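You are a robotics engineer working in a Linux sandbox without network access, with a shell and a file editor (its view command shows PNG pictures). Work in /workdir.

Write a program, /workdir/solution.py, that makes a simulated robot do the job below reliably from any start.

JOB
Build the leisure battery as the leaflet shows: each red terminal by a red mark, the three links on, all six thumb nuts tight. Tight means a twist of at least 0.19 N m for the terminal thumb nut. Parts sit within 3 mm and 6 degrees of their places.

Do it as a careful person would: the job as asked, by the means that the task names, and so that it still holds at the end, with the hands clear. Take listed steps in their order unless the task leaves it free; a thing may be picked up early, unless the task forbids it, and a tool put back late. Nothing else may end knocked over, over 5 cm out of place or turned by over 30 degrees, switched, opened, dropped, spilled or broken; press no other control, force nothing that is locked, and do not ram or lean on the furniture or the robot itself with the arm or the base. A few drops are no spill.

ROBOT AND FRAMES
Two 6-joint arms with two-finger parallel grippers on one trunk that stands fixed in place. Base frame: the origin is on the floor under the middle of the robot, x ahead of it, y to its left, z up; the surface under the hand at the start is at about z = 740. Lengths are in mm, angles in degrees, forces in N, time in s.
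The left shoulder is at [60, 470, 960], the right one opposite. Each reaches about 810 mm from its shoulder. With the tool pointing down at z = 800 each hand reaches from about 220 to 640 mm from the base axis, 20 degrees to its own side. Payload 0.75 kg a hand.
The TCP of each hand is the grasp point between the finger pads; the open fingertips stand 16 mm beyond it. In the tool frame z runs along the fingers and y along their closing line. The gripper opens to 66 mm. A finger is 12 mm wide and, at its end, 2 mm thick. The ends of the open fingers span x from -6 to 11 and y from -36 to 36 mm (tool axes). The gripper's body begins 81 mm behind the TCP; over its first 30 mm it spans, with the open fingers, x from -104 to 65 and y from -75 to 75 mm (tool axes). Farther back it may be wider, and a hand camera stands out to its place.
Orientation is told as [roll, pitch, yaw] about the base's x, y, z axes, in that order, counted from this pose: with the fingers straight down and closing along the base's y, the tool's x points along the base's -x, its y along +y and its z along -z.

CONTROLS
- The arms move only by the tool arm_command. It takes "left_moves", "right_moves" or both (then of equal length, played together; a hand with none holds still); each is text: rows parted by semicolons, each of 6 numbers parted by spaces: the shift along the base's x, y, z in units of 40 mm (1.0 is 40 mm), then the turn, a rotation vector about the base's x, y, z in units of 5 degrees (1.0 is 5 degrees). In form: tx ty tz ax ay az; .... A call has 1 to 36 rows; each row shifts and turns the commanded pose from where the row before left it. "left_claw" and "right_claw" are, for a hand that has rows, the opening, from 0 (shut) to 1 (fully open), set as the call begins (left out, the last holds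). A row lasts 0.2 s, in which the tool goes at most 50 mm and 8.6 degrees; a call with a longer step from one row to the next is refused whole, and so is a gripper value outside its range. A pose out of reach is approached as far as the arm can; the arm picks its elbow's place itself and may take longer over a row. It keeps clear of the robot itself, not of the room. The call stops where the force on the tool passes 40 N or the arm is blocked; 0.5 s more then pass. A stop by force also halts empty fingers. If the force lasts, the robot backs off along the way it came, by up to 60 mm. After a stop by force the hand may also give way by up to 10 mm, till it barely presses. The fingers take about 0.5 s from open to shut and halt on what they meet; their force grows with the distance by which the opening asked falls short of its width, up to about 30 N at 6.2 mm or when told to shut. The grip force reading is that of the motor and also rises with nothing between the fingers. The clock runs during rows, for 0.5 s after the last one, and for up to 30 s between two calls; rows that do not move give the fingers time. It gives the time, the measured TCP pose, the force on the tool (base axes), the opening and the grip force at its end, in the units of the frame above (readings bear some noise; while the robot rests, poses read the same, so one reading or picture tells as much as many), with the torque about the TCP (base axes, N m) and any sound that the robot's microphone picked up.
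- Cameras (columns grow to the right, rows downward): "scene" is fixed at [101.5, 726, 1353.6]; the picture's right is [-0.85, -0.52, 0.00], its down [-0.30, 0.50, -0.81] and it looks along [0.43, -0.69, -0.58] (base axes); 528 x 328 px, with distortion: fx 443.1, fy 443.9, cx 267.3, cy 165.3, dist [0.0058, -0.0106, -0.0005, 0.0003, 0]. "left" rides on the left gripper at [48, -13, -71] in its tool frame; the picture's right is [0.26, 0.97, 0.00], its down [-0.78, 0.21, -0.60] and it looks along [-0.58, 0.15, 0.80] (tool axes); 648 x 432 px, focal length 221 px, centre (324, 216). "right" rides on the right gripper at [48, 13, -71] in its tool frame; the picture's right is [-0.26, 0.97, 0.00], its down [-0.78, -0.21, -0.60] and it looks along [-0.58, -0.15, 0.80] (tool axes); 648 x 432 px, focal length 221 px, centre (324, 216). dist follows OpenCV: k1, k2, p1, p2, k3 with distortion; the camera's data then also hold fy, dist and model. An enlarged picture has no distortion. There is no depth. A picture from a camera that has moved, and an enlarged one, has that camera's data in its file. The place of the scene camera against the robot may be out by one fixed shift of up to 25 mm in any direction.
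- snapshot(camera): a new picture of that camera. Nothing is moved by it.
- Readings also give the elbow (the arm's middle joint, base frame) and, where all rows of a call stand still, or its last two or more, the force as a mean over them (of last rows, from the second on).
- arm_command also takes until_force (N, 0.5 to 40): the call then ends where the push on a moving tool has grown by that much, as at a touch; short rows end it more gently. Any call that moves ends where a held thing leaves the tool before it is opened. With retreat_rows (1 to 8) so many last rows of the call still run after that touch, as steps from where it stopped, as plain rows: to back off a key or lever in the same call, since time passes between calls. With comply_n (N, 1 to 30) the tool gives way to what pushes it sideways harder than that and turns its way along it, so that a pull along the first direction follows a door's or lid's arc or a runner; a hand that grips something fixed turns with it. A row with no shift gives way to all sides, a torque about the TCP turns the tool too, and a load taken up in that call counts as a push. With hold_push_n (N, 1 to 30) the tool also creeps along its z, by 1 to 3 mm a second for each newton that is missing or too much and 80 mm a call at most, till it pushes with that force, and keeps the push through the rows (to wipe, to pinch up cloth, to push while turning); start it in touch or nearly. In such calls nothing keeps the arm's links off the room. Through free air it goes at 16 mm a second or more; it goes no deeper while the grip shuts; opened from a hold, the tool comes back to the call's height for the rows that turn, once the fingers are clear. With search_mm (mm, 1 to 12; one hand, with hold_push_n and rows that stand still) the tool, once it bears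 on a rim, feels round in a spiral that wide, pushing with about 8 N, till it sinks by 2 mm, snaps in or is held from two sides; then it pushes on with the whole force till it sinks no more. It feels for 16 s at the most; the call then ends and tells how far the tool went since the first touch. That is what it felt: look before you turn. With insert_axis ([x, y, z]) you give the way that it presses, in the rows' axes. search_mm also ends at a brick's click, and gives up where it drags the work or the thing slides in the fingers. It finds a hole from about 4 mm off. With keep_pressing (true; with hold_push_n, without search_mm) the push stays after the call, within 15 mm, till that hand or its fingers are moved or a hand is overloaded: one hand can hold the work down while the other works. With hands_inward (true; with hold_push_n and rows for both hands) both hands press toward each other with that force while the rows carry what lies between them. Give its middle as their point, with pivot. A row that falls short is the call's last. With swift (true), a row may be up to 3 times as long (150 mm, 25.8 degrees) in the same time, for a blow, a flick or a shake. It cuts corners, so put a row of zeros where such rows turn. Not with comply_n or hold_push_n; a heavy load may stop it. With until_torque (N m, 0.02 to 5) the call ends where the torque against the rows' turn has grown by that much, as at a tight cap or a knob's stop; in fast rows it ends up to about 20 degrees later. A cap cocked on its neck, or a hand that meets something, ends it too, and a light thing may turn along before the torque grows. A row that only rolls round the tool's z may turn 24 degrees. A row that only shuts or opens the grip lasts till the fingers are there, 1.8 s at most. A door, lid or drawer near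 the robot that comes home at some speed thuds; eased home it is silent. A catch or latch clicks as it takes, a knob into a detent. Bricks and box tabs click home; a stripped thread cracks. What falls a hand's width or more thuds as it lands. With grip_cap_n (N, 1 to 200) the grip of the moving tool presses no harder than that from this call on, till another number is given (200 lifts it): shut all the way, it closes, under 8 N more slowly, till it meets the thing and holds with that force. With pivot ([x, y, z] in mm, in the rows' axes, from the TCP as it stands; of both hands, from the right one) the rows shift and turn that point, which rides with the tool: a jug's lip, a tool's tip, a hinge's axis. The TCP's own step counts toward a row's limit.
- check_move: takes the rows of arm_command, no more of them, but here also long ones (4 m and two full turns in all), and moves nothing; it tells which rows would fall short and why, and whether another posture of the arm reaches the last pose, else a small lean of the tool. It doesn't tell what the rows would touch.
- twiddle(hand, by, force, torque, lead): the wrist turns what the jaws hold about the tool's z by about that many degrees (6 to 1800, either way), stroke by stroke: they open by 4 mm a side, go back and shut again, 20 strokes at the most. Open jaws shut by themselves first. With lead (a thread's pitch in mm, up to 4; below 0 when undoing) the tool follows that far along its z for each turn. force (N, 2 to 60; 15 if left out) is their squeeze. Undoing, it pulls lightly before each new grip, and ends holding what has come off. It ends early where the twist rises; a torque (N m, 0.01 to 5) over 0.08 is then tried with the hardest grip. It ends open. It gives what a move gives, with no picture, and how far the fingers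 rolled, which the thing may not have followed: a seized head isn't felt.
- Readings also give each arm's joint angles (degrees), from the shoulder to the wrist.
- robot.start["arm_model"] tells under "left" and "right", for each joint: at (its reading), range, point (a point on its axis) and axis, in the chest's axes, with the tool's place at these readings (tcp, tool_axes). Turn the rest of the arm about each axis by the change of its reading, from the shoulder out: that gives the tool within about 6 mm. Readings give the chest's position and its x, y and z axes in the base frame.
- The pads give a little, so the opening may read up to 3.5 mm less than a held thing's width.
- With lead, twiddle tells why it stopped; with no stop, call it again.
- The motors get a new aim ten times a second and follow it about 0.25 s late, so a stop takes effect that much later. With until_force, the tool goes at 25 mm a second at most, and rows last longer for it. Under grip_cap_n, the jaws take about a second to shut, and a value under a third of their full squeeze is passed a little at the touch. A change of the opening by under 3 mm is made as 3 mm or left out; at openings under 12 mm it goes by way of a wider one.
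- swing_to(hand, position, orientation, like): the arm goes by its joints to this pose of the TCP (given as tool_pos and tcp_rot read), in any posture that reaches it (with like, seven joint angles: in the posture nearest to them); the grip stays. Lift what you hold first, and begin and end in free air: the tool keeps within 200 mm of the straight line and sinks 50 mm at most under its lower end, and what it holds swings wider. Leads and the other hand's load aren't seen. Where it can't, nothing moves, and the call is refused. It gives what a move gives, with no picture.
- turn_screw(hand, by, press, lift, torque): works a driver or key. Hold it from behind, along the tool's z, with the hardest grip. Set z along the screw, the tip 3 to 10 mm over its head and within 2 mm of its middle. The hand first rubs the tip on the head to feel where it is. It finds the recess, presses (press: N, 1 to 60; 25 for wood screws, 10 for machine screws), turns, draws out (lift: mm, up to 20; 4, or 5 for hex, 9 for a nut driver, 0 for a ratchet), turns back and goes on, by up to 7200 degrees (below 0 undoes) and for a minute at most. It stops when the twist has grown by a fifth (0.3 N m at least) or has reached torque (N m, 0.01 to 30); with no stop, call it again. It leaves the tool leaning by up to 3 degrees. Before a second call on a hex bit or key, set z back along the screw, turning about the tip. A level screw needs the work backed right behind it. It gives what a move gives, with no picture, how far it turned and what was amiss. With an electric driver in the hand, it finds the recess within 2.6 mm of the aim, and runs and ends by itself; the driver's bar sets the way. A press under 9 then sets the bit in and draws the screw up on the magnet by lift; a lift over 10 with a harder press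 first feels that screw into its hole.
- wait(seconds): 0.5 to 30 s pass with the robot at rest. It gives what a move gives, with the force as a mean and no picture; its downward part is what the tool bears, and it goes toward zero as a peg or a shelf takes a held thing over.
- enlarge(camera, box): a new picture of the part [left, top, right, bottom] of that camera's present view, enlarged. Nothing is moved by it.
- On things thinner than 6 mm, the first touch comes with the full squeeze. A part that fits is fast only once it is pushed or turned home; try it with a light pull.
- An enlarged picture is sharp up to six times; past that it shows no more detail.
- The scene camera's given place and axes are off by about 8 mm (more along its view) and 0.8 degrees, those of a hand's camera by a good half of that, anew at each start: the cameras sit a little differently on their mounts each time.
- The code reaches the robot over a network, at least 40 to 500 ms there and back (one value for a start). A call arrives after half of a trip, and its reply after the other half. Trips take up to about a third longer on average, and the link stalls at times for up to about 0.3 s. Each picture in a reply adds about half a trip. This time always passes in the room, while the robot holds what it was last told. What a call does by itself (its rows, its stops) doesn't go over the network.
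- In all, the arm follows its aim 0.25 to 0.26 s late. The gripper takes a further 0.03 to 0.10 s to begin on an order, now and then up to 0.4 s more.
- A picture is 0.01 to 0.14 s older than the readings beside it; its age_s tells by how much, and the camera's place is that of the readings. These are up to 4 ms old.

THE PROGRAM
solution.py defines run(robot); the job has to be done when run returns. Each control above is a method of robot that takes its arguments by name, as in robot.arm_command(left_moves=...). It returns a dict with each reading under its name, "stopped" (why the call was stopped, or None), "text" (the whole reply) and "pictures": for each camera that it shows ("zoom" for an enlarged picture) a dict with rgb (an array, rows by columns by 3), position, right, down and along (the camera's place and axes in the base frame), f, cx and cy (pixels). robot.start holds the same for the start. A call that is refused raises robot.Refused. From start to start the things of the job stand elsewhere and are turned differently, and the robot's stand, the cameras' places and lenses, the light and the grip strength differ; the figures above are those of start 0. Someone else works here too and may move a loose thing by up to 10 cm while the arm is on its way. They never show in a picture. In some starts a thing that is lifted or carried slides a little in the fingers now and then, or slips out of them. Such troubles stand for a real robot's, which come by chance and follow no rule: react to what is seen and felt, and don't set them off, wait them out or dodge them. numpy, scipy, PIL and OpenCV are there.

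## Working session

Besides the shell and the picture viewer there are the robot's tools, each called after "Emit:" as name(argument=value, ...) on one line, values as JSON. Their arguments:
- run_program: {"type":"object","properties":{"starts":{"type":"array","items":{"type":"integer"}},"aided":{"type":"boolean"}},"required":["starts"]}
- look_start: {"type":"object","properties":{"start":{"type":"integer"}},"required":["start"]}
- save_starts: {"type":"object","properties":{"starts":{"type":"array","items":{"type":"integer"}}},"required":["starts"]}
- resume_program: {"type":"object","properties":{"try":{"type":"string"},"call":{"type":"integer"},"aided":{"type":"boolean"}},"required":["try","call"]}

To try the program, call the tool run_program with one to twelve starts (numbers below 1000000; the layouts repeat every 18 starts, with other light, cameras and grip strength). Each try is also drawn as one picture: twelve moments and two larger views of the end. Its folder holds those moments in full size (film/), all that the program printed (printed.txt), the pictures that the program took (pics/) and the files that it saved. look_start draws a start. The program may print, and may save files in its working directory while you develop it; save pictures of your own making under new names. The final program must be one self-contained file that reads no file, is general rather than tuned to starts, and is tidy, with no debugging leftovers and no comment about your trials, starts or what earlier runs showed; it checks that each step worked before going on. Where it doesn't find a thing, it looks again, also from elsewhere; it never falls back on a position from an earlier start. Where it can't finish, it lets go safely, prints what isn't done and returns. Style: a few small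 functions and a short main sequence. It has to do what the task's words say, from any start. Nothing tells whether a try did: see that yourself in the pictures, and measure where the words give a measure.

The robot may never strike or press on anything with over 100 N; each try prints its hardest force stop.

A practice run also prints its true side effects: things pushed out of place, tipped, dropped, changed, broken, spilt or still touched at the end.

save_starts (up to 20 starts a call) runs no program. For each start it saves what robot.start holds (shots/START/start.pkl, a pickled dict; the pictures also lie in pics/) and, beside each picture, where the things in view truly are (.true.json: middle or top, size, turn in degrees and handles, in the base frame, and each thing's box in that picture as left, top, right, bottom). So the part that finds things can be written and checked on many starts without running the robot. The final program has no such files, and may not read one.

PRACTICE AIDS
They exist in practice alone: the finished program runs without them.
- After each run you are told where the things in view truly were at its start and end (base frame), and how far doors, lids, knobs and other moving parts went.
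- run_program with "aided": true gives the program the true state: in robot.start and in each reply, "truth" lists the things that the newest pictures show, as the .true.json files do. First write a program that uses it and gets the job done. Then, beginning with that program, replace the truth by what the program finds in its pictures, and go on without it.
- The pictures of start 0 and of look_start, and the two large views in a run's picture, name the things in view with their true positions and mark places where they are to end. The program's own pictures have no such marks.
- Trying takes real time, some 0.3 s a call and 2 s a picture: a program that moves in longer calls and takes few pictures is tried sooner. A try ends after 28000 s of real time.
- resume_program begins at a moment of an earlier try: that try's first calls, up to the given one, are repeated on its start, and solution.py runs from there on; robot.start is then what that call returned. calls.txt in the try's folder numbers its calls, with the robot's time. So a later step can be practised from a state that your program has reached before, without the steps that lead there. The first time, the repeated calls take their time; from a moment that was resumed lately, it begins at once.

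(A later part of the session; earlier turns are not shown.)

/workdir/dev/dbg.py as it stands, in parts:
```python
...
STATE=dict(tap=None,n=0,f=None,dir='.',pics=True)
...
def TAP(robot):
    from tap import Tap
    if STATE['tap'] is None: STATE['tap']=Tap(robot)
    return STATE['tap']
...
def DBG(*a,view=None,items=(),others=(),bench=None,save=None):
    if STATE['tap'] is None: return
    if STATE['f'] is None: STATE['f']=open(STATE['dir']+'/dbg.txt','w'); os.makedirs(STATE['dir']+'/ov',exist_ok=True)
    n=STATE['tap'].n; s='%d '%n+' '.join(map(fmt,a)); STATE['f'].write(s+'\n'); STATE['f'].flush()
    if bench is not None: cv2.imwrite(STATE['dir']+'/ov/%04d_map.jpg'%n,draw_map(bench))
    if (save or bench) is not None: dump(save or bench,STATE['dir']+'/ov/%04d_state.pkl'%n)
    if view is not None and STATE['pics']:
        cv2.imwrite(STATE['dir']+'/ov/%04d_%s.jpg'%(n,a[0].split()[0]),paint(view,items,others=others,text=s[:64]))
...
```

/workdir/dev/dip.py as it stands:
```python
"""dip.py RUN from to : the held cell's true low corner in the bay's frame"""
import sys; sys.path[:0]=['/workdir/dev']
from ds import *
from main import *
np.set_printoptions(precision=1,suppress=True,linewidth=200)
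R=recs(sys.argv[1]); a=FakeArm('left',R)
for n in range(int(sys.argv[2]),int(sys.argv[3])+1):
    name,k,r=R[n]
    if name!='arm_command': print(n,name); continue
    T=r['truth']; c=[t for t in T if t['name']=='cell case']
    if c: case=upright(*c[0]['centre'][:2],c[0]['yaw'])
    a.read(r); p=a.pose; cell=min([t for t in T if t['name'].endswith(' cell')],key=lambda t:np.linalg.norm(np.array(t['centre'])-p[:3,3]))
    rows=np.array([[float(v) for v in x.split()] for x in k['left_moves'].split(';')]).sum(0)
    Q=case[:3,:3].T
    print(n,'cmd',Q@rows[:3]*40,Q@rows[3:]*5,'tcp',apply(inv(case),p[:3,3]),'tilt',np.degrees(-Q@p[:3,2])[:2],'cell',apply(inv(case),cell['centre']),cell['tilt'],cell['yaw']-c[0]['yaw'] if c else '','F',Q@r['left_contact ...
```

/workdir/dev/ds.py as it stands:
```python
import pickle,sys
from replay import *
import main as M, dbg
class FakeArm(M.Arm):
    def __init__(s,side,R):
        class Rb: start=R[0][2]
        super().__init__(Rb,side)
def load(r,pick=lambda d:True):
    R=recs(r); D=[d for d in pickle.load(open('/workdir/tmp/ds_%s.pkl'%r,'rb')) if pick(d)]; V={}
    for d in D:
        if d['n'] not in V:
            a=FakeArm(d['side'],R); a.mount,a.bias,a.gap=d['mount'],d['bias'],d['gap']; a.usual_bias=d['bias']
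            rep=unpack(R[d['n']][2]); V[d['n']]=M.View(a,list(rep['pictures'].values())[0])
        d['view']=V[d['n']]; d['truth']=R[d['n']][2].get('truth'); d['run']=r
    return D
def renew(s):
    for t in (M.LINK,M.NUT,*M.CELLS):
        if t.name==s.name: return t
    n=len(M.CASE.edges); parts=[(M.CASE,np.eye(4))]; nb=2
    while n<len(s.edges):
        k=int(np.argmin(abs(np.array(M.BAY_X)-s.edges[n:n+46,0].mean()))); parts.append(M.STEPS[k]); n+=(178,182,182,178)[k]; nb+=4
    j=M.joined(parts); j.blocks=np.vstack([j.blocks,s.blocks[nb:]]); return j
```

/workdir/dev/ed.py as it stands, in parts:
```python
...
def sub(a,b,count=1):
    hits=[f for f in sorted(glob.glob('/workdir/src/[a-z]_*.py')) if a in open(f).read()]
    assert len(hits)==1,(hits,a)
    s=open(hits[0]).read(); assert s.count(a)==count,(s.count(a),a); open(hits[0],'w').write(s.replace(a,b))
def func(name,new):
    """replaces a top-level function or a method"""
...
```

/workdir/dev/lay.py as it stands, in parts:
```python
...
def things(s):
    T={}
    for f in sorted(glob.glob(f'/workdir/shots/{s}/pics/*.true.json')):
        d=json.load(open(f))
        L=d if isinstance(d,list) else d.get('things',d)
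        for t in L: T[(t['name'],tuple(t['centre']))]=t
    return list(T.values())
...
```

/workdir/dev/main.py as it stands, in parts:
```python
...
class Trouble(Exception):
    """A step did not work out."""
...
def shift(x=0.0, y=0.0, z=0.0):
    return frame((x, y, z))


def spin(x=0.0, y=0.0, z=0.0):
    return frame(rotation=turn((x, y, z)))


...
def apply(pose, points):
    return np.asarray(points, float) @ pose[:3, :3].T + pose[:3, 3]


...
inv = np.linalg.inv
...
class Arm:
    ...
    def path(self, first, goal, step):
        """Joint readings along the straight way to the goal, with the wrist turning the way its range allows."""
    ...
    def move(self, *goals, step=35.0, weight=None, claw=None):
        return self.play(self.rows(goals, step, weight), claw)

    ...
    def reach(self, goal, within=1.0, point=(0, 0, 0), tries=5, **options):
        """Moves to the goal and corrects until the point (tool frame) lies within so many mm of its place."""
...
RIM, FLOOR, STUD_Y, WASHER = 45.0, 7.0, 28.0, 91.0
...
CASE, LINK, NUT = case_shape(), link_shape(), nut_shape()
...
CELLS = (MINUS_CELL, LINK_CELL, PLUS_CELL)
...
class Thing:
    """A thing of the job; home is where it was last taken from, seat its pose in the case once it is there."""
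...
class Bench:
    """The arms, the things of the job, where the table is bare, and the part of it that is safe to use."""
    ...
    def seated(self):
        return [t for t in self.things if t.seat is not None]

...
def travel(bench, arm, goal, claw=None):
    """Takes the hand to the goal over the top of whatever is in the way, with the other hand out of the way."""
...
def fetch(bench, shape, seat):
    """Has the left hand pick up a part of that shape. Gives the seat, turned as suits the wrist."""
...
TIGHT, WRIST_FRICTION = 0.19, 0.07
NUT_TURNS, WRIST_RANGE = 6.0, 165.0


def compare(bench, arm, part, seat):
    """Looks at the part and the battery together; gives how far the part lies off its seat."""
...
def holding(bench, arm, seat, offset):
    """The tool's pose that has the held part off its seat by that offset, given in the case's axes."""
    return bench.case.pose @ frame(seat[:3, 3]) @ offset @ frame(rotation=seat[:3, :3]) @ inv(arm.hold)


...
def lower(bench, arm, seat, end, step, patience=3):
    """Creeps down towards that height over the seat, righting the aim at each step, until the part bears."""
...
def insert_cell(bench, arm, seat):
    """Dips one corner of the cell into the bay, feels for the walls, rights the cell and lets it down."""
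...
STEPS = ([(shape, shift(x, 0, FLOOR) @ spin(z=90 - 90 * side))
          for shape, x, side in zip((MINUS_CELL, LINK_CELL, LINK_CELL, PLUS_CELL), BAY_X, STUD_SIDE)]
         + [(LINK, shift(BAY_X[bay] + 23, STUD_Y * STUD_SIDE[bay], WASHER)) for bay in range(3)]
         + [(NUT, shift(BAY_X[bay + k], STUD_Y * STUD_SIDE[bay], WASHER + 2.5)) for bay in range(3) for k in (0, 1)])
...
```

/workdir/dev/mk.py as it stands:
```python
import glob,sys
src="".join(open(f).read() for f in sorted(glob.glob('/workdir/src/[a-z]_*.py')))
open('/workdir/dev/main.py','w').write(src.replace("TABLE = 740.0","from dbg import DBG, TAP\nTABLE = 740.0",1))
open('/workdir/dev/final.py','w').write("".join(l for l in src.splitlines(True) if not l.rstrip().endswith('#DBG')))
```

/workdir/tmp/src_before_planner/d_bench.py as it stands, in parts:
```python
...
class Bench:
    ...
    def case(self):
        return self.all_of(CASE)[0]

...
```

```bash
cd /workdir/dev; cat ed.py; python3 - <<'E'
from ed import *
func('height_over','''def offset_from(bench, arm, seat):
    """Where the foot of the held part lies from its seat, in the case's axes."""
    return (inv(bench.case.pose) @ arm.pose @ arm.hold)[:3, 3] - seat[:3, 3]
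''')
func('lower','''def lower(bench, arm, seat, end, step, patience=3):
    """Creeps down towards that height over the seat, righting the aim at each step, until the part bears."""
    stalls, height = 0, offset_from(bench, arm, seat)[2]
    while height > end and stalls < patience:
        if arm.move(holding(bench, arm, seat, shift(z=height - step)), step=step):
            break
        before, height = height, offset_from(bench, arm, seat)[2]
        stalls = stalls + 1 if before - height < 1 else 0
        DBG("lower", offset_from(bench, arm, seat), np.array(arm.reply[arm.side + "_contact_force"]))  #DBG


def over_bay(bench, arm, seat, x, y, z, tipped=0):
    """The tool's pose that has the foot of the held cell so far off the middle of its bay's mouth."""
    return holding(bench, arm, seat, shift(x, y, RIM - FLOOR + z) @ spin(-3 * tipped, 5 * tipped))


def dip(bench, arm, seat):
    """Sets the tipped cell on the rim with its low corner in the bay, slides it till it sinks, and rights it."""
    arm.reach(over_bay(bench, arm, seat, -3, -3, 8, 1), 1.5, arm.hold[:3, 3], step=10, tries=2)
    arm.move(over_bay(bench, arm, seat, -3, -3, -1, 1), step=4)
    for _ in range(4):
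        x, y, z = offset_from(bench, arm, seat) - (0, 0, RIM - FLOOR)
        DBG("slide", np.array([x, y, z]), np.array(arm.reply[arm.side + "_contact_force"]))  #DBG
        if z < -5:
            break
        arm.move(over_bay(bench, arm, seat, min(x + 6, 4), min(y + 5, 3), z - (1 if x < -1 else 3), 1), step=2)
    DBG("slid", offset_from(bench, arm, seat) - (0, 0, RIM - FLOOR), np.array(arm.reply[arm.side + "_contact_force"]))  #DBG
    arm.move(over_bay(bench, arm, seat, 1, 1, -16), step=3)
    DBG("dip", offset_from(bench, arm, seat) - (0, 0, RIM - FLOOR), np.array(arm.reply[arm.side + "_contact_force"]))  #DBG
    return offset_from(bench, arm, seat)[2] < RIM - FLOOR - 9
''')
func('insert_cell','''def insert_cell(bench, arm, seat):
    """Lets the held cell down into its bay, lifting it out and aiming anew when it catches."""
    cell = arm.load
    travel(bench, arm, over_bay(bench, arm, seat, 18, 0, 22))
    for attempt in range(6):
        compare(bench, arm, cell, seat)
        arm.reach(over_bay(bench, arm, seat, 0, -3, 14, 1), 2, arm.hold[:3, 3], step=10, tries=2)
        compare(bench, arm, cell, seat)
        if dip(bench, arm, seat):
            lower(bench, arm, seat, -3, 6, 2)
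            if compare(bench, arm, cell, seat)[2] < 2.5:
                DBG("RESULT cell", attempt)  #DBG
                return
        arm.reach(over_bay(bench, arm, seat, 3, 0, 16), 4, step=8, tries=3)
    raise Trouble("the %s does not go into its bay" % cell.shape.name)
''')
E
python3 mk.py; cat > exp_dip.py <<'E'
import sys; sys.path[:0]=['/workdir/dev']
import main
from main import *
from dbg import DBG,TAP
import dbg
def load_state(B,path):
    import pickle
    BY={s.name:s for s in (CASE,*CELLS,LINK,NUT)}
    S=pickle.load(open(path,'rb'))
    for a,d in zip(B.arms,S['arms']): a.__dict__.update(d)
    B.things=[]
    for name,pose,home,seat in S['things']:
        t=Thing(BY[name],pose); t.home,t.seat=home,seat; B.things.append(t)
    B.case=B.things[0]; B.bare,B.usable,B.surveys=S['bare'],S['usable'],S['surveys']
def trial(robot,state,n=10,noise=1.2):
    robot=TAP(robot); B=Bench(robot); load_state(B,state); arm=B.left; dbg.STATE['pics']=False
    shape,seat=STEPS[len(B.seated())]
    seat=fetch(B,shape,seat); cell=arm.load; rng=np.random.default_rng(1); out=[]
    travel(B,arm,over_bay(B,arm,seat,18,0,22))
    for k in range(n):
        compare(B,arm,cell,seat)
        arm.reach(over_bay(B,arm,seat,0,-3,14,1),2,arm.hold[:3,3],step=10,tries=2)
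        compare(B,arm,cell,seat)
        e=rng.normal(0,noise,2)*(k>1); DBG('NOISE',e); keep=B.case.pose; B.case.pose=keep@shift(*e)
        ok=dip(B,arm,seat); out.append(int(ok)); B.case.pose=keep
        arm.move(shift(z=15)@arm.pose,step=8)
        arm.reach(over_bay(B,arm,seat,3,0,16),4,step=8,tries=3)
    print(out)
E
cat > ../solution.py <<'E'
import sys; sys.path[:0]=['/workdir/dev']
from exp_dip import *
def run(robot): trial(robot,'/workdir/runs/029_start17/ov/0080_state.pkl',12)
E
sed -n 78,82p ../runs/029_start17/calls.txt
```

```text
import glob
def sub(a,b,count=1):
    hits=[f for f in sorted(glob.glob('/workdir/src/[a-z]_*.py')) if a in open(f).read()]
    assert len(hits)==1,(hits,a)
    s=open(hits[0]).read(); assert s.count(a)==count,(s.count(a),a); open(hits[0],'w').write(s.replace(a,b))
def func(name,new):
    """replaces a top-level function or a method"""
    import re
    for f in sorted(glob.glob('/workdir/src/[a-z]_*.py')):
        L=open(f).read().split('\n')
        ind=len(new)-len(new.lstrip(' '))
        for i,l in enumerate(L):
            if re.match(r' {%d}(def|class) %s\b'%(ind,name),l):
                j=i+1
                while j<len(L) and (not L[j].strip() or len(L[j])-len(L[j].lstrip())>ind): j+=1
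                while not L[j-1].strip(): j-=1
                L[i:j]=new.rstrip('\n').split('\n'); open(f,'w').write('\n'.join(L)); return
    raise KeyError(name)
78 117.1 s arm_command
79 118.7 s arm_command
80 119.0 s enlarge
81 125.0 s arm_command
82 126.2 s arm_command
```

Emit:
resume_program(try="029_start17", call=80, aided=true)

```text
start 17: the program ran to its end; ended at 373 s after 176 calls; force stops 0; side effects: leisure cell is still touched; picture: runs/030_start17/film.png
truly, at the start (base frame, mm): cell case middle [345.0, 160.0, 764.0], turned -176.0 degrees; minus end cell middle [390.0, 469.0, 791.0], turned -139.0 degrees; link cell middle [488.0, 302.0, 789.0], turned -37.0 degrees; link cell middle [325.0, 293.0, 789.0], turned 150.0 degrees; plus end cell middle [522.0, 464.0, 791.0], turned 0.0 degrees; copper cell link middle [232.0, 20.0, 746.0], turned 78.0 degrees; copper cell link middle [316.0, 51.0, 746.0], turned 167.0 degrees; copper cell link middle [450.0, 38.0, 746.0], turned -75.0 degrees; terminal thumb nut middle [223.0, -65.0, 751.0], turned -41.0 degrees; terminal thumb nut middle [348.0, -122.0, 751.0], turned -161.0 degrees; terminal thumb nut middle [422.0, -191.0, 751.0], turned -57.0 degrees; terminal thumb nut middle [328.0, -54.0, 751.0], turned -96.0 degrees; terminal thumb nut middle [511.0, -124.0, 751.0], turned -163.0 degrees; terminal thumb nut middle [413.0, -38.0, 751.0], turned -167.0 degrees; battery leaflet middle [652.0, 108.0, 873.0], turned -90.0 degrees; large burner lid middle [330.0, -340.0, 747.0], turned -90.0 degrees
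truly, at the end (base frame, mm): cell case middle [343.0, 159.0, 764.0], turned -176.0 degrees; minus end cell middle [431.0, 164.0, 798.0], turned -176.0 degrees; link cell middle [488.0, 302.0, 789.0], turned -37.0 degrees; link cell middle [385.0, 160.0, 852.0], turned 5.0 degrees; plus end cell middle [522.0, 464.0, 791.0], turned 0.0 degrees; copper cell link middle [232.0, 20.0, 746.0], turned 78.0 degrees; copper cell link middle [316.0, 51.0, 746.0], turned 167.0 degrees; copper cell link middle [450.0, 38.0, 746.0], turned -75.0 degrees; terminal thumb nut middle [223.0, -65.0, 751.0], turned -41.0 degrees; terminal thumb nut middle [348.0, -122.0, 751.0], turned -161.0 degrees; terminal thumb nut middle [422.0, -191.0, 751.0], turned -57.0 degrees; terminal thumb nut middle [328.0, -54.0, 751.0], turned -96.0 degrees; terminal thumb nut middle [511.0, -124.0, 751.0], turned -163.0 degrees; terminal thumb nut middle [413.0, -38.0, 751.0], turned -167.0 degrees; battery leaflet middle [652.0, 108.0, 873.0], turned -90.0 degrees; small burner crown middle [316.0, -427.0, 750.0], turned -130.0 degrees
[1, 0, 1, 1, 1, 1, 0, 0, 1, 1, 0, 1]
```

```bash
cd /workdir; grep -v "reach\|locate" runs/030_start17/dbg.txt | cut -c1-150 | grep -v compare
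```

```text
0 fetch link cell 5.23 [319.5 295.7]
11 grasp link cell 15.60 25.50 [ 1.   0.1 -1.5]
18 NOISE [0. 0.]
20 slide [-3.5 -2.7 -0.2] [ 0.2  0.3 -0.8]
21 slide [-0.  -1.5 -0.8] [-1.7  4.5 -4.3]
22 slide [ 2.1  1.6 -5.2] [ 3.2 -0.4 -3.7]
22 slid [ 2.1  1.6 -5.2] [ 3.2 -0.4 -3.7]
23 dip [  2.2   3.3 -16.8] [-3.4  4.2 -4.4]
29 NOISE [ 0. -0.]
31 slide [-2.4 -1.8 -0.4] [-1.   0.3 -1.2]
32 slide [-0.6 -2.5 -1. ] [-2.9  5.9 -1.8]
33 slide [-1.2 -0.5 -0.8] [-1.1  5.7 11.6]
34 slide [ 0.7  1.2 -0.8] [-1.1  8.2  3.9]
35 slid [ 1.9  3.9 -0.6] [-0.8  7.1 15. ]
36 dip [-3.7  6.7 -6.8] [-4.4  9.5 18.5]
42 NOISE [1.1 0.5]
45 slide [-3.7 -2.7 -0.4] [ 0.2  0.1 -0.7]
46 slide [-2.3 -3.4 -0.7] [-3.6  5.7 -2.6]
47 slide [ 1.9  2.5 -0.5] [ 5.2 -3.6 -4.5]
48 slide [ 1.9  2.8 -5.1] [ 2.7  1.6 -2.4]
48 slid [ 1.9  2.8 -5.1] [ 2.7  1.6 -2.4]
49 dip [  2.1   2.6 -15.2] [-1.2  4.  -4.1]
56 NOISE [-0.6  0.7]
58 slide [-4.  -2.4  0.1] [-0.6  1.1  1.7]
59 slide [-2.8 -2.6 -0.4] [-4.5  5.7 -1.7]
60 slide [0.4 3.6 1.1] [ 5.4 -2.1 -4.6]
61 slide [ 5.   4.  -5.2] [ 3.   0.2 -2.4]
61 slid [ 5.   4.  -5.2] [ 3.   0.2 -2.4]
62 dip [  3.9   4.2 -16. ] [-1.6  3.6 -4.5]
68 NOISE [0.4 0.4]
71 slide [-4.7 -4.5  0.1] [ 0.8  0.6 -0.2]
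72 slide [-2.1 -2.4 -1.2] [0.8 2.7 5.2]
73 slide [-1.7 -2.4 -1.4] [-0.5  6.1  6.6]
74 slide [ 0.2 -0.4 -1.3] [-0.7  7.9  7.6]
75 slid [ 4.9  6.7 -6.7] [ 2.   5.1 -4. ]
76 dip [  4.9   5.8 -14.2] [ 0.1  2.8 -4.8]
83 NOISE [0.  0.7]
85 slide [-2.1 -1.9 -1. ] [-1.4  0.5 -0.7]
86 slide [-2.3 -3.  -1.3] [-2.3  6.1  1.9]
87 slide [-0.5 -1.8 -1.3] [-1.8  6.6  2.5]
88 slide [ 1.9  4.6 -0.8] [-1.7  7.6 10.3]
89 slid [ 6.6  4.1 -7. ] [ 3.9  2.4 -1.8]
90 dip [  4.7   7.5 -15.6] [-2.9  3.8 -3.9]
97 NOISE [-0.9 -0.2]
100 slide [-3.2 -1.7 -0.4] [-0.8  0.1 -0.4]
101 slide [-3.1 -1.  -0.9] [-1.4  3.8 -1.5]
102 slide [1.5 2.5 0. ] [-3.1  6.4 -2.2]
103 slide [ 2.1  4.1 -0.4] [-0.4  3.6 12. ]
104 slid [ 2.4  4.2 -0.5] [-1.2  5.6 11.3]
105 dip [-1.5  3.5 -5.2] [-8.5 10.5 19.8]
111 NOISE [-0.6  0.7]
114 slide [-2.5 -1.8  1. ] [ 1.  -0.3 -3.9]
115 slide [-0.3 -0.8 -0.7] [-0.2  1.4  1.9]
116 slide [-0.3 -0.  -0.5] [-2.3  7.4  8.5]
117 slide [ 0.2  2.1 -0.3] [ 0.1  6.5 12. ]
118 slid [ 0.3  3.  -0.2] [-0.4  8.6 14. ]
119 dip [-1.1  6.7 -0.2] [-8.6 12.7 25.6]
126 NOISE [ 0.  -0.4]
128 slide [-2.5 -2.7 -0.9] [-2.5  2.3 -3.8]
129 slide [ 1.1 -0.3 -1.3] [ 0.   2.3 -5.5]
130 slide [ 3.6  3.7 -4.7] [ 2.9  1.3 -2.3]
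131 slide [ 3.7  3.3 -7.7] [ 0.8  1.3 -3.3]
131 slid [ 3.7  3.3 -7.7] [ 0.8  1.3 -3.3]
132 dip [  3.9   2.8 -15.4] [-3.6  3.  -4.1]
138 NOISE [-0.9 -0.3]
141 slide [-3.7 -3.1 -0.3] [-1.   2.1 -1.3]
142 slide [-1.1 -0.6 -0.6] [-3.6  5.4  0. ]
143 slide [ 3.9  2.2 -1.2] [ 6.5 -3.4 -6.7]
144 slide [ 4.5  2.  -5.7] [-0.8  3.7 -3.5]
144 slid [ 4.5  2.  -5.7] [-0.8  3.7 -3.5]
145 dip [  3.7   3.3 -15. ] [-3.3  3.9 -5.1]
151 NOISE [ 0.  -0.3]
153 slide [-4.3 -1.3 -0.8] [-1.2  0.3  0.7]
154 slide [-5.1 -2.5 -1.7] [1.  3.5 6.2]
155 slide [-4.2 -1.6 -1.7] [2.6 4.3 6. ]
156 slide [ 3.7  4.1 -1.8] [0.3 4.3 0.9]
157 slid [ 4.   4.7 -1.6] [-0.9  4.7  9.1]
158 dip [ 0.5  9.3 -1.2] [-9.5 10.9 19.5]
165 NOISE [1.6 1.2]
168 slide [-4.3  0.2  1.8] [-0.7  1.5 -1.7]
169 slide [-1.3  1.4  0.2] [-0.1  2.5 -4.2]
170 slide [ 1.8  0.7 -1.7] [ 5.2 -0.8 -4.8]
171 slide [ 2.5  4.5 -2.9] [ 2.5  2.  -2.6]
172 slid [ 3.4  4.2 -6. ] [ 3.2  0.8 -2.9]
173 dip [  2.3   1.6 -16.4] [-1.1  1.8 -4.4]
```

```bash
cd /workdir; for r in "28 36" "96 105" "110 119" "150 158"; do python3 dev/dip.py 30_17 $r | cut -c1-170; echo; done; grep compare runs/030_start17/dbg.txt | cut -c1-150
```

```text
28 cmd [-3.7 -7.   0.5] [-0.5  0.   0.9] tcp [-28.3   5.7 161.2] tilt [ 5.4 -0.7] cell [-37.2  -1.4 108. ] 7 180.0 F [-3.1  5.  -8.2] case [344.0, 159.0, 764.0]
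29 enlarge
30 cmd [ -6.7   5.4 -14.7] [-0.5 -0.3 -0.7] tcp [-31.8   8.1 156.9] tilt [ 5.8 -0.8] cell [-41.    0.9 104. ] 7 180.0 F [ 3.9 -3.4 -5.6] case [344.0, 159.0, 764.0]
31 cmd [  4.1  -4.  -15.5] [-0.5 -1.2  0.3] tcp [-31.8   7.7 147.5] tilt [ 5.2 -1.2] cell [-40.    0.8  94. ] 6 180.0 F [ 1.  -0.4 -1.2] case [344.0, 159.0, 764.0]
32 cmd [7.1 7.8 1.3] [-0.4  0.5  0.3] tcp [-29.2   8.6 146.6] tilt [ 5.6 -0.4] cell [-38.    1.7  93. ] 7 181.0 F [ 2.5 -6.1 -1.8] case [344.0, 159.0, 764.0]
33 cmd [ 6.3  4.2 -5.4] [ 0.5 -0.5 -0.8] tcp [-29.2  10.  146.8] tilt [ 5.9 -0.7] cell [-38.9   2.7  94. ] 8 180.0 F [ 0.7 -5.8 11.6] case [344.0, 159.0, 764.0]
34 cmd [3.9 4.  0.9] [ 0.1 -0.5 -0.1] tcp [-27.9  11.4 146.9] tilt [ 5.6 -0.9] cell [-37.8   3.6  94. ] 9 180.0 F [ 0.5 -8.3  3.9] case [344.0, 159.0, 764.0]
35 cmd [ 3.7  1.4 -5. ] [-0.1 -0.2 -0.2] tcp [-26.4  13.8 147.1] tilt [ 5.7 -1.1] cell [-36.8   4.6  94. ] 10 180.0 F [ 0.3 -7.1 15. ] case [344.0, 159.0, 764.0]
36 cmd [-17.9  -6.5  -9.7] [ 3.2 -4.1 -0.8] tcp [-40.4   9.6 141.9] tilt [ 1.9 -4.7] cell [-44.    1.1  93. ] 2 179.0 F [ 3.7 -9.8 18.5] case [344.0, 159.0, 764.0]

96 cmd [ 0.6 -4.3  1.4] [-0.9 -0.1 -0.8] tcp [-25.4  10.5 161.1] tilt [ 4.9 -7.5] cell [-35.1  -0.6 109. ] 7 180.0 F [-4.1  4.7 -8.3] case [344.0, 159.0, 764.0]
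97 enlarge
98 cmd [-11.2   4.8 -14.4] [ 0.2 -0.1  0.3] tcp [-32.8  13.2 155.7] tilt [ 5.3 -8. ] cell [-42.    1.9 103. ] 7 180.0 F [ 4.2 -4.3 -5.3] case [344.0, 159.0, 764.0]
99 cmd [ 4.6 -6.5  6.1] [-0.3 -0.   0.5] tcp [-31.6  10.6 154.7] tilt [ 5.2 -7.4] cell [-41.2  -1.1 102. ] 7 181.0 F [-3.7  3.6 -7.7] case [344.0, 159.0, 764.0]
100 cmd [  0.3   1.8 -20.6] [-0.4 -0.8 -0.9] tcp [-31.9  12.2 146.9] tilt [ 5.1 -8. ] cell [-41.    0.9  94. ] 7 180.0 F [ 0.8 -0.2 -0.4] case [344.0, 159.0, 764.0]
101 cmd [6.4 8.1 1.2] [-0.2  0.3  0. ] tcp [-30.9  13.4 146.3] tilt [ 5.6 -7.7] cell [-40.9   2.9  94. ] 7 181.0 F [ 1.1 -3.9 -1.5] case [344.0, 159.0, 764.0]
102 cmd [5.5 6.  1.4] [ 0.3 -0.7 -0.1] tcp [-27.   17.2 147.2] tilt [ 5.3 -7.7] cell [-36.8   4.6  95. ] 9 181.0 F [ 2.6 -6.6 -2.2] case [344.0, 159.0, 764.0]
103 cmd [ 4.5 -2.2 -7.9] [-0.3 -0.2 -0.9] tcp [-25.9  17.9 146.9] tilt [ 5.4 -8.2] cell [-35.8   4.5  95. ] 10 181.0 F [ 0.1 -3.6 12. ] case [344.0, 159.0, 764.0]
104 cmd [ 1.3 -1.1 -3.4] [-0.6 -0.3  0.6] tcp [-25.6  17.9 146.8] tilt [ 5.4 -8.2] cell [-35.8   4.5  95. ] 10 181.0 F [ 0.8 -5.7 11.3] case [344.0, 159.0, 764.0]
105 cmd [-17.   -7.4 -10.1] [ 2.9 -4.5  0.2] tcp [-38.4  11.2 143.2] tilt [  1.4 -11.1] cell [-43.   1.  93.] 3 179.0 F [  7.7 -11.1  19.8] case [344.0, 159.0, 764.0]

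110 cmd [ 12.4   1.4 -14.6] [-4.6  2.6 -0.2] tcp [-27.5  14.3 159.4] tilt [ 4.5 -7.6] cell [-37.    1.6 110. ] 7 180.0 F [-3.2  2.1 -6. ] case [344.0, 159.0, 764.0]
111 enlarge
112 cmd [ -5.5  -0.6 -17.1] [-1.3 -0.2 -0.6] tcp [-30.1  14.2 147.3] tilt [ 4.5 -6.8] cell [-40.    0.8  98. ] 7 179.0 F [ 0.9  0.7 -4.1] case [344.0, 159.0, 764.0]
113 cmd [-3.1  0.6 19.7] [2.  1.5 1.1] tcp [-31.7  13.9 151.8] tilt [ 5.  -7.2] cell [-41.    0.9 103. ] 8 180.0 F [-1.9  2.3 -9.3] case [344.0, 159.0, 764.0]
114 cmd [  3.3  -1.  -25.8] [-1.5 -1.7 -0.6] tcp [-31.2  15.  144.8] tilt [ 4.6 -7.4] cell [-40.    1.8  96. ] 7 180.0 F [-1.   0.4 -3.9] case [344.0, 159.0, 764.0]
115 cmd [ 8.   6.6 -1.2] [-0.4  0.3 -0. ] tcp [-28.2  17.1 142.8] tilt [ 5.  -6.9] cell [-37.8   3.6  94. ] 8 180.0 F [ 0.1 -1.4  1.9] case [344.0, 159.0, 764.0]
116 cmd [ 4.9  4.2 -2.9] [ 0.6 -0.5 -0.1] tcp [-27.8  17.7 143. ] tilt [ 5.2 -7. ] cell [-37.8   3.6  94. ] 8 180.0 F [ 1.8 -7.5  8.5] case [344.0, 159.0, 764.0]
117 cmd [ 3.7  2.8 -2.9] [ 0.1 -0.4 -0.5] tcp [-27.5  19.2 143.4] tilt [ 5.2 -7.4] cell [-37.8   4.6  95. ] 9 180.0 F [-0.6 -6.5 12. ] case [344.0, 159.0, 764.0]
118 cmd [ 3.4  1.3 -3.2] [-0.3 -0.3 -0.5] tcp [-27.3  19.7 143.5] tilt [ 5.2 -7.6] cell [-37.8   4.6  95. ] 9 179.0 F [-0.2 -8.6 14. ] case [344.0, 159.0, 764.0]
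119 cmd [-14.8  -6.8 -10.4] [ 2.6 -4.6 -0.5] tcp [-37.4  16.2 145. ] tilt [  1.  -11.3] cell [-42.8   4.   95. ] 5 178.0 F [  7.7 -13.3  25.6] case [344.0, 159.0, 764.0]

150 cmd [ 1.8 -3.1 -0.7] [-0.8 -0.5 -0.2] tcp [-29.2  11.9 160.2] tilt [  3.4 -11.8] cell [-38.1  -0.3 109. ] 7 180.0 F [-4.5  5.2 -8. ] case [344.0, 159.0, 764.0]
151 enlarge
152 cmd [ -4.9  -0.3 -19.9] [-0.5 -1.   0.2] tcp [-30.9  12.4 153.8] tilt [  3.2 -12. ] cell [-40.    0.8 103. ] 7 180.0 F [ 0.9  0.1 -3.1] case [344.0, 159.0, 764.0]
153 cmd [-1.4 -0.4 -8.6] [0.1 0.1 0.3] tcp [-33.8  13.1 145.6] tilt [  3.2 -12.3] cell [-42.    1.9  94. ] 7 180.0 F [ 1.2 -0.4  0.7] case [344.0, 159.0, 764.0]
154 cmd [ 8.   6.1 -1.3] [-0.4  0.3 -0.2] tcp [-33.7  12.8 144.4] tilt [  3.8 -11.9] cell [-42.    1.9  93. ] 7 180.0 F [-1.2 -3.4  6.2] case [344.0, 159.0, 764.0]
155 cmd [ 6.3  5.6 -0.7] [ 0.5 -0.7 -0.2] tcp [-32.8  13.6 144.5] tilt [  3.8 -11.9] cell [-41.9   2.9  93. ] 7 180.0 F [-2.9 -4.1  6. ] case [344.0, 159.0, 764.0]
156 cmd [ 6.   4.1 -0.9] [-0.1 -0.4 -1.3] tcp [-25.4  19.1 144.5] tilt [  3.3 -12.1] cell [-35.7   5.5  94. ] 11 179.0 F [-0.6 -4.3  0.9] case [344.0, 159.0, 764.0]
157 cmd [-0.4 -1.2 -3.3] [ 0.1  0.2 -0. ] tcp [-25.3  19.4 144.7] tilt [  3.2 -12.3] cell [-35.7   5.5  94. ] 12 179.0 F [ 0.6 -4.8  9.1] case [344.0, 159.0, 764.0]
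158 cmd [-17.2  -8.9  -9.3] [ 2.8 -4.2 -0.1] tcp [-36.2  15.9 146.4] tilt [ -0.2 -16.3] cell [-41.8   4.9  95. ] 6 177.0 F [  8.7 -11.5  19.5] case [344.0, 159.0, 764.0]

15 compare 0.91 100 0.93 204 err [-20.   -7.2  60.5] [-1.5  1.9  0.4] case [ 3.2  5.  -0.3] hold [ -0.1  -1.1 102.5]
18 compare 0.92 102 0.96 161 err [ 0.   3.  53.4] [ 2.9 -5.3 -0.1] case [-0.3  0.6 -0. ] hold [ -0.3  -1.1 102.5]
26 compare 0.95 102 0.89 180 err [-2.  4. 55.] [ 2.2 -0.9  0.7] case [ 0.5 -0.5  0.2] hold [  2.9   0.1 102.9]
29 compare 0.91 102 0.93 162 err [-0.5  4.5 51.9] [ 3.1 -5.   0.4] case [-0.1  0.7 -0.2] hold [  2.9  -0.  102.9]
39 compare 0.92 98 0.87 185 err [-6.3  3.7 55.9] [-0.7  0.6  0.7] case [ 0.4 -0.4  0.4] hold [ 5.6 -0.7 97.2]
42 compare 0.94 108 0.95 162 err [-0.1  2.7 53.2] [ 2.9 -5.4  0.5] case [-0.4  0.7 -0.5] hold [ 5.5 -0.7 97.1]
53 compare 0.91 103 0.93 178 err [-0.9 -0.9 55.6] [ 0.2 -0.4  1.1] case [ 0.3 -0.6  0.3] hold [ 6.  -0.4 97.9]
56 compare 0.90 103 0.94 172 err [-1.3  3.1 52.3] [ 2.8 -5.   0. ] case [-0.1  0.4 -0.1] hold [ 6.1 -0.5 97.9]
65 compare 0.90 101 0.92 191 err [-5.4  1.9 54.2] [2.3 0.3 1.9] case [ 0.3 -0.2 -0.1] hold [ 9.5 -0.7 98.4]
68 compare 0.88 101 0.92 172 err [ 0.6  3.7 52.8] [ 3.2 -5.8  0.3] case [-0.1  0.4  0. ] hold [ 9.5  0.  98.5]
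80 compare 0.91 101 0.91 191 err [-3.6  2.5 53.2] [2.4 0.8 5.4] case [-0.2 -0.5  0.1] hold [13.6 -0.9 99.6]
83 compare 0.93 100 0.92 190 err [ 1.1  5.2 52.8] [ 3.2 -5.1  0.8] case [ 0.1  0.3 -0. ] hold [13.6 -0.9 99.6]
94 compare 0.87 99 0.87 220 err [-1.5  6.5 56.2] [ 3.5 -0.5  2.7] case [-0.1 -0.4  0.4] hold [19.7 -1.5 99.4]
97 compare 0.95 99 0.92 196 err [-2.2  4.2 52.6] [ 3.2 -4.8  0.1] case [ 0.1  0.2 -0.2] hold [19.7 -1.6 99.4]
109 compare 0.92 97 0.90 178 err [-1.4 -1.7 56.3] [-0.8 -1.   0.3] case [ 0.3 -0.3  0.5] hold [20.8 -0.8 96.1]
111 compare 0.90 100 0.90 189 err [-0.8  1.3 53.6] [ 2.6 -4.6  0.5] case [-0.3  0.3 -0.7] hold [20.6 -1.  96.2]
123 compare 0.92 97 0.92 179 err [-5.4 -0.6 52.9] [0.7 0.2 3.1] case [ 0.5 -0.4  0.8] hold [22.  -1.9 96.4]
126 compare 0.93 96 0.89 186 err [ 2.1  4.3 52.4] [ 3.  -4.8 -0.2] case [-0.   0.3 -0. ] hold [21.9 -2.3 96.4]
135 compare 0.92 96 0.89 183 err [-2.4  2.1 55.2] [ 1.4 -0.9  0.2] case [ 0.3 -0.2  0.2] hold [24.3 -1.8 96.2]
138 compare 0.91 96 0.90 181 err [ 2.4  2.5 52.3] [ 2.8 -6.   0. ] case [-0.3  0.  -0.4] hold [24.6 -1.2 96.1]
148 compare 0.89 96 0.91 160 err [-2.1  3.1 54.3] [ 2.5 -0.8  0.4] case [ 0.4 -0.4  0.2] hold [28.2 -1.7 95.5]
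151 compare 0.96 96 0.91 170 err [ 0.4  3.5 52.6] [ 3.2 -5.1  0.1] case [-0.3  0.2  0.2] hold [28.4 -1.7 95.5]
162 compare 0.92 93 0.91 148 err [-0.4  5.7 56.5] [ 4.1 -1.9 -1. ] case [ 0.2 -0.4  0.2] hold [35.2 -0.4 92.8]
165 compare 0.95 91 0.92 149 err [-0.5  5.3 52.4] [ 3.5 -5.2 -0.2] case [ 0.2  0.4 -0.2] hold [35.5 -0.1 92.7]
```

```bash
cd /workdir/dev; python3 - <<'E'
from ed import *
func('over_bay','''def over_bay(bench, arm, seat, x, y, z, tipped=0):
    """The tool's pose that has the held cell's leading corner so far off its corner of the bay's mouth."""
    tipping = shift(*LEADING) @ spin(-4.5 * tipped, 9 * tipped) @ shift(*-LEADING)
    return holding(bench, arm, seat, shift(x, y, RIM - FLOOR + z) @ tipping)
''')
func('dip','''def dip(bench, arm, seat):
    """Hangs the tipped cell's low corner into the bay, brings it up against both walls and rights the cell there."""
    corner = apply(arm.hold, LEADING @ seat[:3, :3])
    def note(tag): DBG(tag, apply(inv(bench.case.pose) @ arm.pose, corner) - seat[:3, 3] - LEADING - (0, 0, RIM - FLOOR), np.array(arm.reply[arm.side + "_contact_force"]))  #DBG
    arm.reach(over_bay(bench, arm, seat, -3, -5, 4, 1), 1.5, corner, step=8, tries=2)
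    note("high")  #DBG
    arm.move(over_bay(bench, arm, seat, -3, -4, -3, 1), step=4)
    note("low")  #DBG
    for x, y, z, tipped in ((2, 2, -3, 1), (2.5, 2, -4, 1), (1.5, 1.5, -16, 0)):
        arm.move(over_bay(bench, arm, seat, x, y, z, tipped), step=3)
        note("slide")  #DBG
    return offset_from(bench, arm, seat)[2] < RIM - FLOOR - 9
''')
sub("NUT_TURNS, WRIST_RANGE = 6.0, 165.0\n","NUT_TURNS, WRIST_RANGE = 6.0, 165.0\nLEADING = np.array([20.0, 45.0, 0.0])\n")
sub("over_bay(bench, arm, seat, 0, -3, 14, 1), 2,","over_bay(bench, arm, seat, 0, -4, 10, 1), 2,")
E
sed -i 's/0,-3,14,1/0,-4,10,1/' exp_dip.py; python3 mk.py
```

```text
(no output)
```

Emit:
resume_program(try="029_start17", call=80, aided=true)

```text
start 17: the program ran to its end; ended at 334 s after 151 calls; force stops 0; side effects: leisure cell is still touched; picture: runs/031_start17/film.png
truly, at the start (base frame, mm): cell case middle [345.0, 160.0, 764.0], turned -176.0 degrees; minus end cell middle [390.0, 469.0, 791.0], turned -139.0 degrees; link cell middle [488.0, 302.0, 789.0], turned -37.0 degrees; link cell middle [325.0, 293.0, 789.0], turned 150.0 degrees; plus end cell middle [522.0, 464.0, 791.0], turned 0.0 degrees; copper cell link middle [232.0, 20.0, 746.0], turned 78.0 degrees; copper cell link middle [316.0, 51.0, 746.0], turned 167.0 degrees; copper cell link middle [450.0, 38.0, 746.0], turned -75.0 degrees; terminal thumb nut middle [223.0, -65.0, 751.0], turned -41.0 degrees; terminal thumb nut middle [348.0, -122.0, 751.0], turned -161.0 degrees; terminal thumb nut middle [422.0, -191.0, 751.0], turned -57.0 degrees; terminal thumb nut middle [328.0, -54.0, 751.0], turned -96.0 degrees; terminal thumb nut middle [511.0, -124.0, 751.0], turned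 -163.0 degrees; terminal thumb nut middle [413.0, -38.0, 751.0], turned -167.0 degrees; battery leaflet middle [652.0, 108.0, 873.0], turned -90.0 degrees; large burner lid middle [330.0, -340.0, 747.0], turned -90.0 degrees
truly, at the end (base frame, mm): cell case middle [344.0, 159.0, 764.0], turned -176.0 degrees; minus end cell middle [431.0, 165.0, 798.0], turned -176.0 degrees; link cell middle [488.0, 302.0, 789.0], turned -37.0 degrees; link cell middle [382.0, 162.0, 851.0], turned 5.0 degrees; plus end cell middle [522.0, 464.0, 791.0], turned 0.0 degrees; copper cell link middle [232.0, 20.0, 746.0], turned 78.0 degrees; copper cell link middle [316.0, 51.0, 746.0], turned 167.0 degrees; copper cell link middle [450.0, 38.0, 746.0], turned -75.0 degrees; terminal thumb nut middle [223.0, -65.0, 751.0], turned -41.0 degrees; terminal thumb nut middle [348.0, -122.0, 751.0], turned -161.0 degrees; terminal thumb nut middle [422.0, -191.0, 751.0], turned -57.0 degrees; terminal thumb nut middle [328.0, -54.0, 751.0], turned -96.0 degrees; terminal thumb nut middle [511.0, -124.0, 751.0], turned -163.0 degrees; terminal thumb nut middle [413.0, -38.0, 751.0], turned -167.0 degrees; battery leaflet middle [652.0, 108.0, 873.0], turned -90.0 degrees; small burner crown middle [316.0, -427.0, 750.0], turned -130.0 degrees
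[0, 1, 1, 1, 1, 1, 1, 1, 1, 1, 1, 1]
```

```bash
cd /workdir; grep -v "reach\|locate" runs/031_start17/dbg.txt | sed 's/compare.*hold/hold/' | cut -c1-150 
```

```text
0 fetch link cell 5.23 [319.5 295.7]
8 grasp link cell 15.60 25.80 [0.7 0.2 0.5]
12 hold [ -0.   -1.  100.3]
15 hold [ -0.1  -1.  100.4]
15 NOISE [0. 0.]
17 high [-1.6 -8.   0.7] [ 3.9 -4.  -6.3]
18 low [-2.1 -6.2 -4.3] [-2.4  3.8 -5.1]
19 slide [0.9 5.2 1.2] [-2.7  4.9 -6. ]
20 slide [-1.   4.2 -1.1] [-1.   1.1  0.4]
21 slide [-3.1 11.9  0.1] [-4.2  1.7 16.7]
24 hold [-1.3 -2.  99.6]
27 hold [-1.4 -2.  99.7]
27 NOISE [ 0. -0.]
29 high [-1.2 -4.1  4.2] [ 4.5 -4.4 -7.8]
30 low [-5.  -4.9 -2.2] [ 0.2 -0.5 -4. ]
31 slide [ 1.6  0.  -2.5] [-3.2  4.6 -5.4]
32 slide [ 1.2  3.  -3.4] [-0.7  1.  -3.7]
33 slide [  1.7   2.7 -15.6] [-4.6  4.  -5.5]
36 hold [-0.4 -0.9 99.8]
39 hold [-0.3 -0.8 99.9]
39 NOISE [1.1 0.5]
40 high [-2.7 -4.5  2.3] [-1.6  1.3 -4.6]
41 low [-4.  -3.5 -2.9] [ 0.2  0.2 -4.3]
42 slide [ 0.8 -0.7 -2.5] [-1.3  4.8 -4.8]
43 slide [ 0.4  2.4 -3. ] [ 1.9  1.5 -2.2]
44 slide [  0.2   2.2 -15.2] [-2.4  2.5 -4.1]
47 hold [  1.9  -0.6 100. ]
50 hold [  1.8  -0.4 100.1]
50 NOISE [-0.6  0.7]
52 high [-3.9 -6.   3.7] [-3.2  4.5 -4.9]
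53 low [-1.5 -5.5 -5.3] [-0.8  1.5 -4.7]
54 slide [-1.2  0.6 -1.3] [-2.7  5.4 -5.3]
55 slide [-3.   1.4 -1.3] [ 5.  -3.3 -1.6]
56 slide [  2.9  -0.4 -17.9] [-2.2  5.1 -5. ]
59 hold [  2.2  -0.3 100.3]
62 hold [  2.3  -0.6 100.4]
62 NOISE [0.4 0.4]
64 high [-1.8 -5.   4.5] [-3.3  3.6 -6.6]
65 low [-4.1 -1.5 -1.8] [ 0.2 -0.6 -4.5]
66 slide [ 1.3 -1.1 -4.1] [-3.  5. -5.]
67 slide [ 0.1  3.  -4.3] [ 3.  -1.5 -4.3]
68 slide [  1.5  -0.3 -14.2] [-3.1  4.  -5.3]
71 hold [  3.   -0.6 100.4]
74 hold [  3.   -0.6 100.5]
74 NOISE [0.  0.7]
76 high [-3.  -6.5  3.1] [ 3.1 -3.2 -7.8]
77 low [-2.2 -2.8 -3.7] [ 0.9 -0.1 -2.7]
78 slide [-0.7 -0.4 -3.7] [-3.1  5.1 -5.9]
79 slide [ 0.7  1.8 -4.9] [ 5.3 -5.1 -8.3]
80 slide [  1.6   1.5 -13.9] [-4.3  4.8 -5.5]
83 hold [  6.1  -0.5 100.4]
86 hold [  6.2  -0.2 100.5]
86 NOISE [-0.9 -0.2]
87 high [-2.4 -4.1  3.6] [-4.   3.6 -6. ]
88 low [-1.5 -4.8 -3.2] [ 0.7 -1.1 -2.6]
89 slide [ 0.4  0.2 -3.1] [-3.4  5.  -5.2]
90 slide [ 0.4  2.  -3.2] [-1.8  3.8 -3.9]
91 slide [  2.    1.1 -15.7] [-3.8  3.6 -4.1]
94 hold [  7.2  -0.3 100.5]
97 hold [  7.3  -0.1 100.5]
97 NOISE [-0.6  0.7]
99 high [-1.5 -7.7  4.8] [ 0.4 -0.9 -9. ]
100 low [-4.9 -2.5 -4.5] [ 0.1 -0.1 -3.1]
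101 slide [ 1.  -0.9 -3.7] [-3.   5.4 -6. ]
102 slide [ 0.9  2.2 -3.1] [-2.1  5.3 -4.5]
103 slide [  2.    1.4 -13.9] [-2.1  2.8 -4.9]
106 hold [  9.6   0.5 100.4]
109 hold [  9.6  -0.4 100.5]
109 NOISE [ 0.  -0.4]
110 high [-3.7 -5.1  2.3] [ 0.9 -0.7 -3.1]
111 low [-3.2 -3.4 -2.2] [ 0.7 -0.9 -3.7]
112 slide [ 1.7  0.  -3.6] [-3.2  3.8 -5.2]
113 slide [ 0.1  2.  -4.4] [ 1.2 -1.  -5. ]
114 slide [  1.1   1.4 -14.9] [-3.6  2.9 -4.6]
117 hold [ 11.2  -0.1 100.3]
120 hold [ 11.1  -0.  100.4]
120 NOISE [-0.9 -0.3]
121 high [-3.2 -3.5  3.6] [-3.7  3.4 -5.2]
122 low [-3.3 -5.7 -2.9] [-0.1 -0.4 -3. ]
123 slide [ 0.2  0.9 -2.7] [-3.4  4.8 -6.6]
124 slide [ 1.5  1.6 -5.1] [ 1.8  0.4 -3. ]
125 slide [  2.3   0.7 -13.9] [-3.8  4.2 -5.2]
128 hold [ 11.5  -0.  100.5]
131 hold [ 11.5   0.1 100.6]
131 NOISE [ 0.  -0.3]
133 high [-4.  -4.8  4. ] [ 4.2 -4.6 -7.1]
134 low [-3.5 -3.6 -2.2] [ 0.5 -0.8 -2.5]
135 slide [ 1.4  0.  -2.8] [-2.1  4.4 -6. ]
136 slide [ 0.8  0.4 -3.6] [-3.4  5.1 -4.5]
137 slide [  1.4   0.8 -17. ] [-4.2  5.9 -5.1]
140 hold [ 11.7   0.5 100.6]
143 hold [ 11.8   0.1 100.6]
143 NOISE [1.6 1.2]
144 high [-3.6 -4.7  3.8] [-1.3  0.3 -4.8]
145 low [-2.3 -5.3 -4.9] [-0.3  0.3 -4.4]
146 slide [-1.2 -1.  -2.3] [-2.7  3.6 -5.2]
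147 slide [-0.8  3.3 -2.2] [ 2.2  2.  -1.3]
148 slide [  1.1  -0.8 -16.1] [-2.3  4.3 -4.9]
```

```bash
cd /workdir/dev; python3 - <<'E'
from ed import *
sub("((2, 2, -3, 1), (2.5, 2, -4, 1), (1.5, 1.5, -16, 0))","((2, 2, -4, 1), (2.5, 2, -5, 1), (1.5, 1.5, -16, 0))")
E
cd ..; grep -n "TROUBLE\|grasp\|carry\|fetch\|survey\|STOP" runs/029_start2/dbg.txt | head -30 | cut -c1-140; grep  "TROUBLE\|grasp\|carry\|fetch\|survey\|STOP" runs/029_start4/dbg.txt | head -30 | cut -c1-140; cat dev/tr.py dev/calls.py
```

```text
1:28 survey 1 16 case 426 0 -90; link cell 273 39 143; plus cell 481 305 156; link cell 287 180 164; minus cell 509 179 -32; nut 443 -323 5;
9:36 grasp minus cell 39.80 27.90 [ 0.6 -0.8  1.8]
13:40 carry plus cell left 0.00 [481.4 304.9] [324. 300.]
19:47 grasp plus cell 15.60 28.30 [-0.3 -0.   0.4]
22:55 carry minus cell left 0.00 [463.1 180.5] [540. 312.]
28:62 grasp minus cell 15.60 28.10 [ 0.  -0.7 -1.1]
40:81 grasp case 4.30 28.30 [-4.4 -0.7 -2.8]
43:85 fetch minus cell 4.68 [540. 312.]
49:92 grasp minus cell 15.60 27.90 [ 0.2  0.1 -1. ]
68:114 fetch link cell 5.30 [272.6  39.3]
74:121 grasp link cell 15.60 28.00 [-0.8 -0.2  0.4]
92:142 fetch link cell 3.49 [287.  179.5]
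99:150 grasp link cell 15.60 28.20 [-0.5 -0.4  0.5]
120:174 fetch plus cell 6.17 [324. 300.]
127:182 grasp plus cell 15.60 28.20 [-0.1 -0.7  1. ]
128:184 STOP left [325.5 301.7 931.4] stopped in row 4 (left hand): the held thing left the tool; the commanded pose is now the 
129:184 TROUBLE 10 the plus cell slipped out of the fingers
130:214 survey 2 16 case 434 225 -90; plus cell 328 304 168; nut 443 -323 -0; nut 497 -336 0; nut 611 -167 0; nut 441 -422 -0; nut 374 -286 
131:214 fetch plus cell 5.55 [327.6 303.7]
140:224 grasp plus cell 15.60 28.20 [-1.3  2.3  0.8]
141:225 STOP left [334.6 304.3 870.4] stopped in row 3 (left hand): the held thing left the tool; the commanded pose is now the 
142:225 TROUBLE 10 the plus cell slipped out of the fingers
143:255 survey 3 16 case 435 225 -90; nut 443 -323 -0; nut 497 -336 0; nut 613 -168 -0; nut 274 -389 0; link 522 -190 56; nut 374 -286 3; nu
144:255 fetch plus cell 5.46 [328.4 300.7]
153:265 grasp plus cell 15.60 28.10 [-2.5  2.1  3.7]
172:287 STOP left [444.2 175.8 844.4] stopped in row 1 (left hand): the force on the tool passed its limit at 46 N (the readings
175:289 carry link right 0.00 [ 307.6 -220.3] [252. -60.]
181:296 grasp link 17.20 28.10 [-1.  -0.6  0.3]
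184:306 fetch link 10.10 [252. -60.]
194:319 grasp link 17.20 28.10 [-1.3  3.   0.6]
28 survey 1 16 case 432 89 -110; link cell 262 38 115; link cell 311 298 161; plus cell 514 354 68; minus cell 353 431 -45; nut 357 -268 10;
37 grasp case 4.30 28.30 [-0.5 -0.6  1.9]
41 fetch minus cell 1.85 [352.7 430.7]
48 grasp minus cell 15.70 28.30 [0.5 0.2 0.3]
49 STOP left [363.6 429.2 871.1] stopped in row 3 (left hand): the held thing left the tool; the commanded pose is now the 
49 TROUBLE 13 the minus cell slipped out of the fingers
117 survey 2 40 case 451 204 -111; link cell 262 38 114; link cell 311 297 161; nut 528 -134 0; nut 357 -268 0; nut 346 -77 0; link 257 -86 
117 TROUBLE 13 no loose minus cell is to be seen
183 survey 3 40 case 451 204 -111; link cell 261 38 114; link cell 313 297 160; plus cell 514 354 68; nut 437 -271 0; nut 528 -134 -0; nut 3
183 TROUBLE 13 no loose minus cell is to be seen
249 survey 4 40 case 451 204 -111; link cell 261 39 114; link cell 311 297 161; nut 528 -134 0; plus cell 514 354 68; nut 437 -272 0; nut 39
249 TROUBLE 13 no loose minus cell is to be seen
"""tr.py RUN from to name : true place of the named things over the calls"""
import sys; sys.path[:0]=['/workdir/dev']
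from replay import *
R=recs(sys.argv[1]); last=None
for n in range(int(sys.argv[2]),int(sys.argv[3])+1):
    T=[(t['centre'],t['yaw'],t['tilt']) for t in R[n][2].get('truth',[]) if sys.argv[4] in t['name']]
    if T!=last: print(n,R[n][0],R[n][2].get('t'),T); last=T
"""calls.py RUN from to"""
import sys; sys.path[:0]=['/workdir/dev']
from replay import *
np.set_printoptions(precision=1,suppress=True,linewidth=200)
R=recs(sys.argv[1])
for n in range(int(sys.argv[2]),min(int(sys.argv[3])+1,len(R))):
    name,k,r=R[n]
    if name in('snapshot','enlarge'): print(n,name); continue
    s='right' if 'right_moves' in k or k.get('hand')=='right' else 'left'
    o={a:(round(b,2) if isinstance(b,float) else b) for a,b in k.items() if 'moves' not in a}
    rows=np.array([[float(v) for v in x.split()] for x in k[s+'_moves'].split(';')]) if s+'_moves' in k else np.zeros((0,6))
    extra=' | '.join(l for l in r['text'].splitlines() if not l.startswith(('left_','right_','chest','t:','left joints','right joints')))[:300]
    print(n,s[0],name if name!='arm_command' else len(rows),rows.sum(0)*[40,40,40,5,5,5],o or '','->',r[s+'_tool_pos'],r[s+'_tcp_rot'],'F',r[s+'_contact_force'],'gap',r[s+'_finger_gap'],extra)
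```

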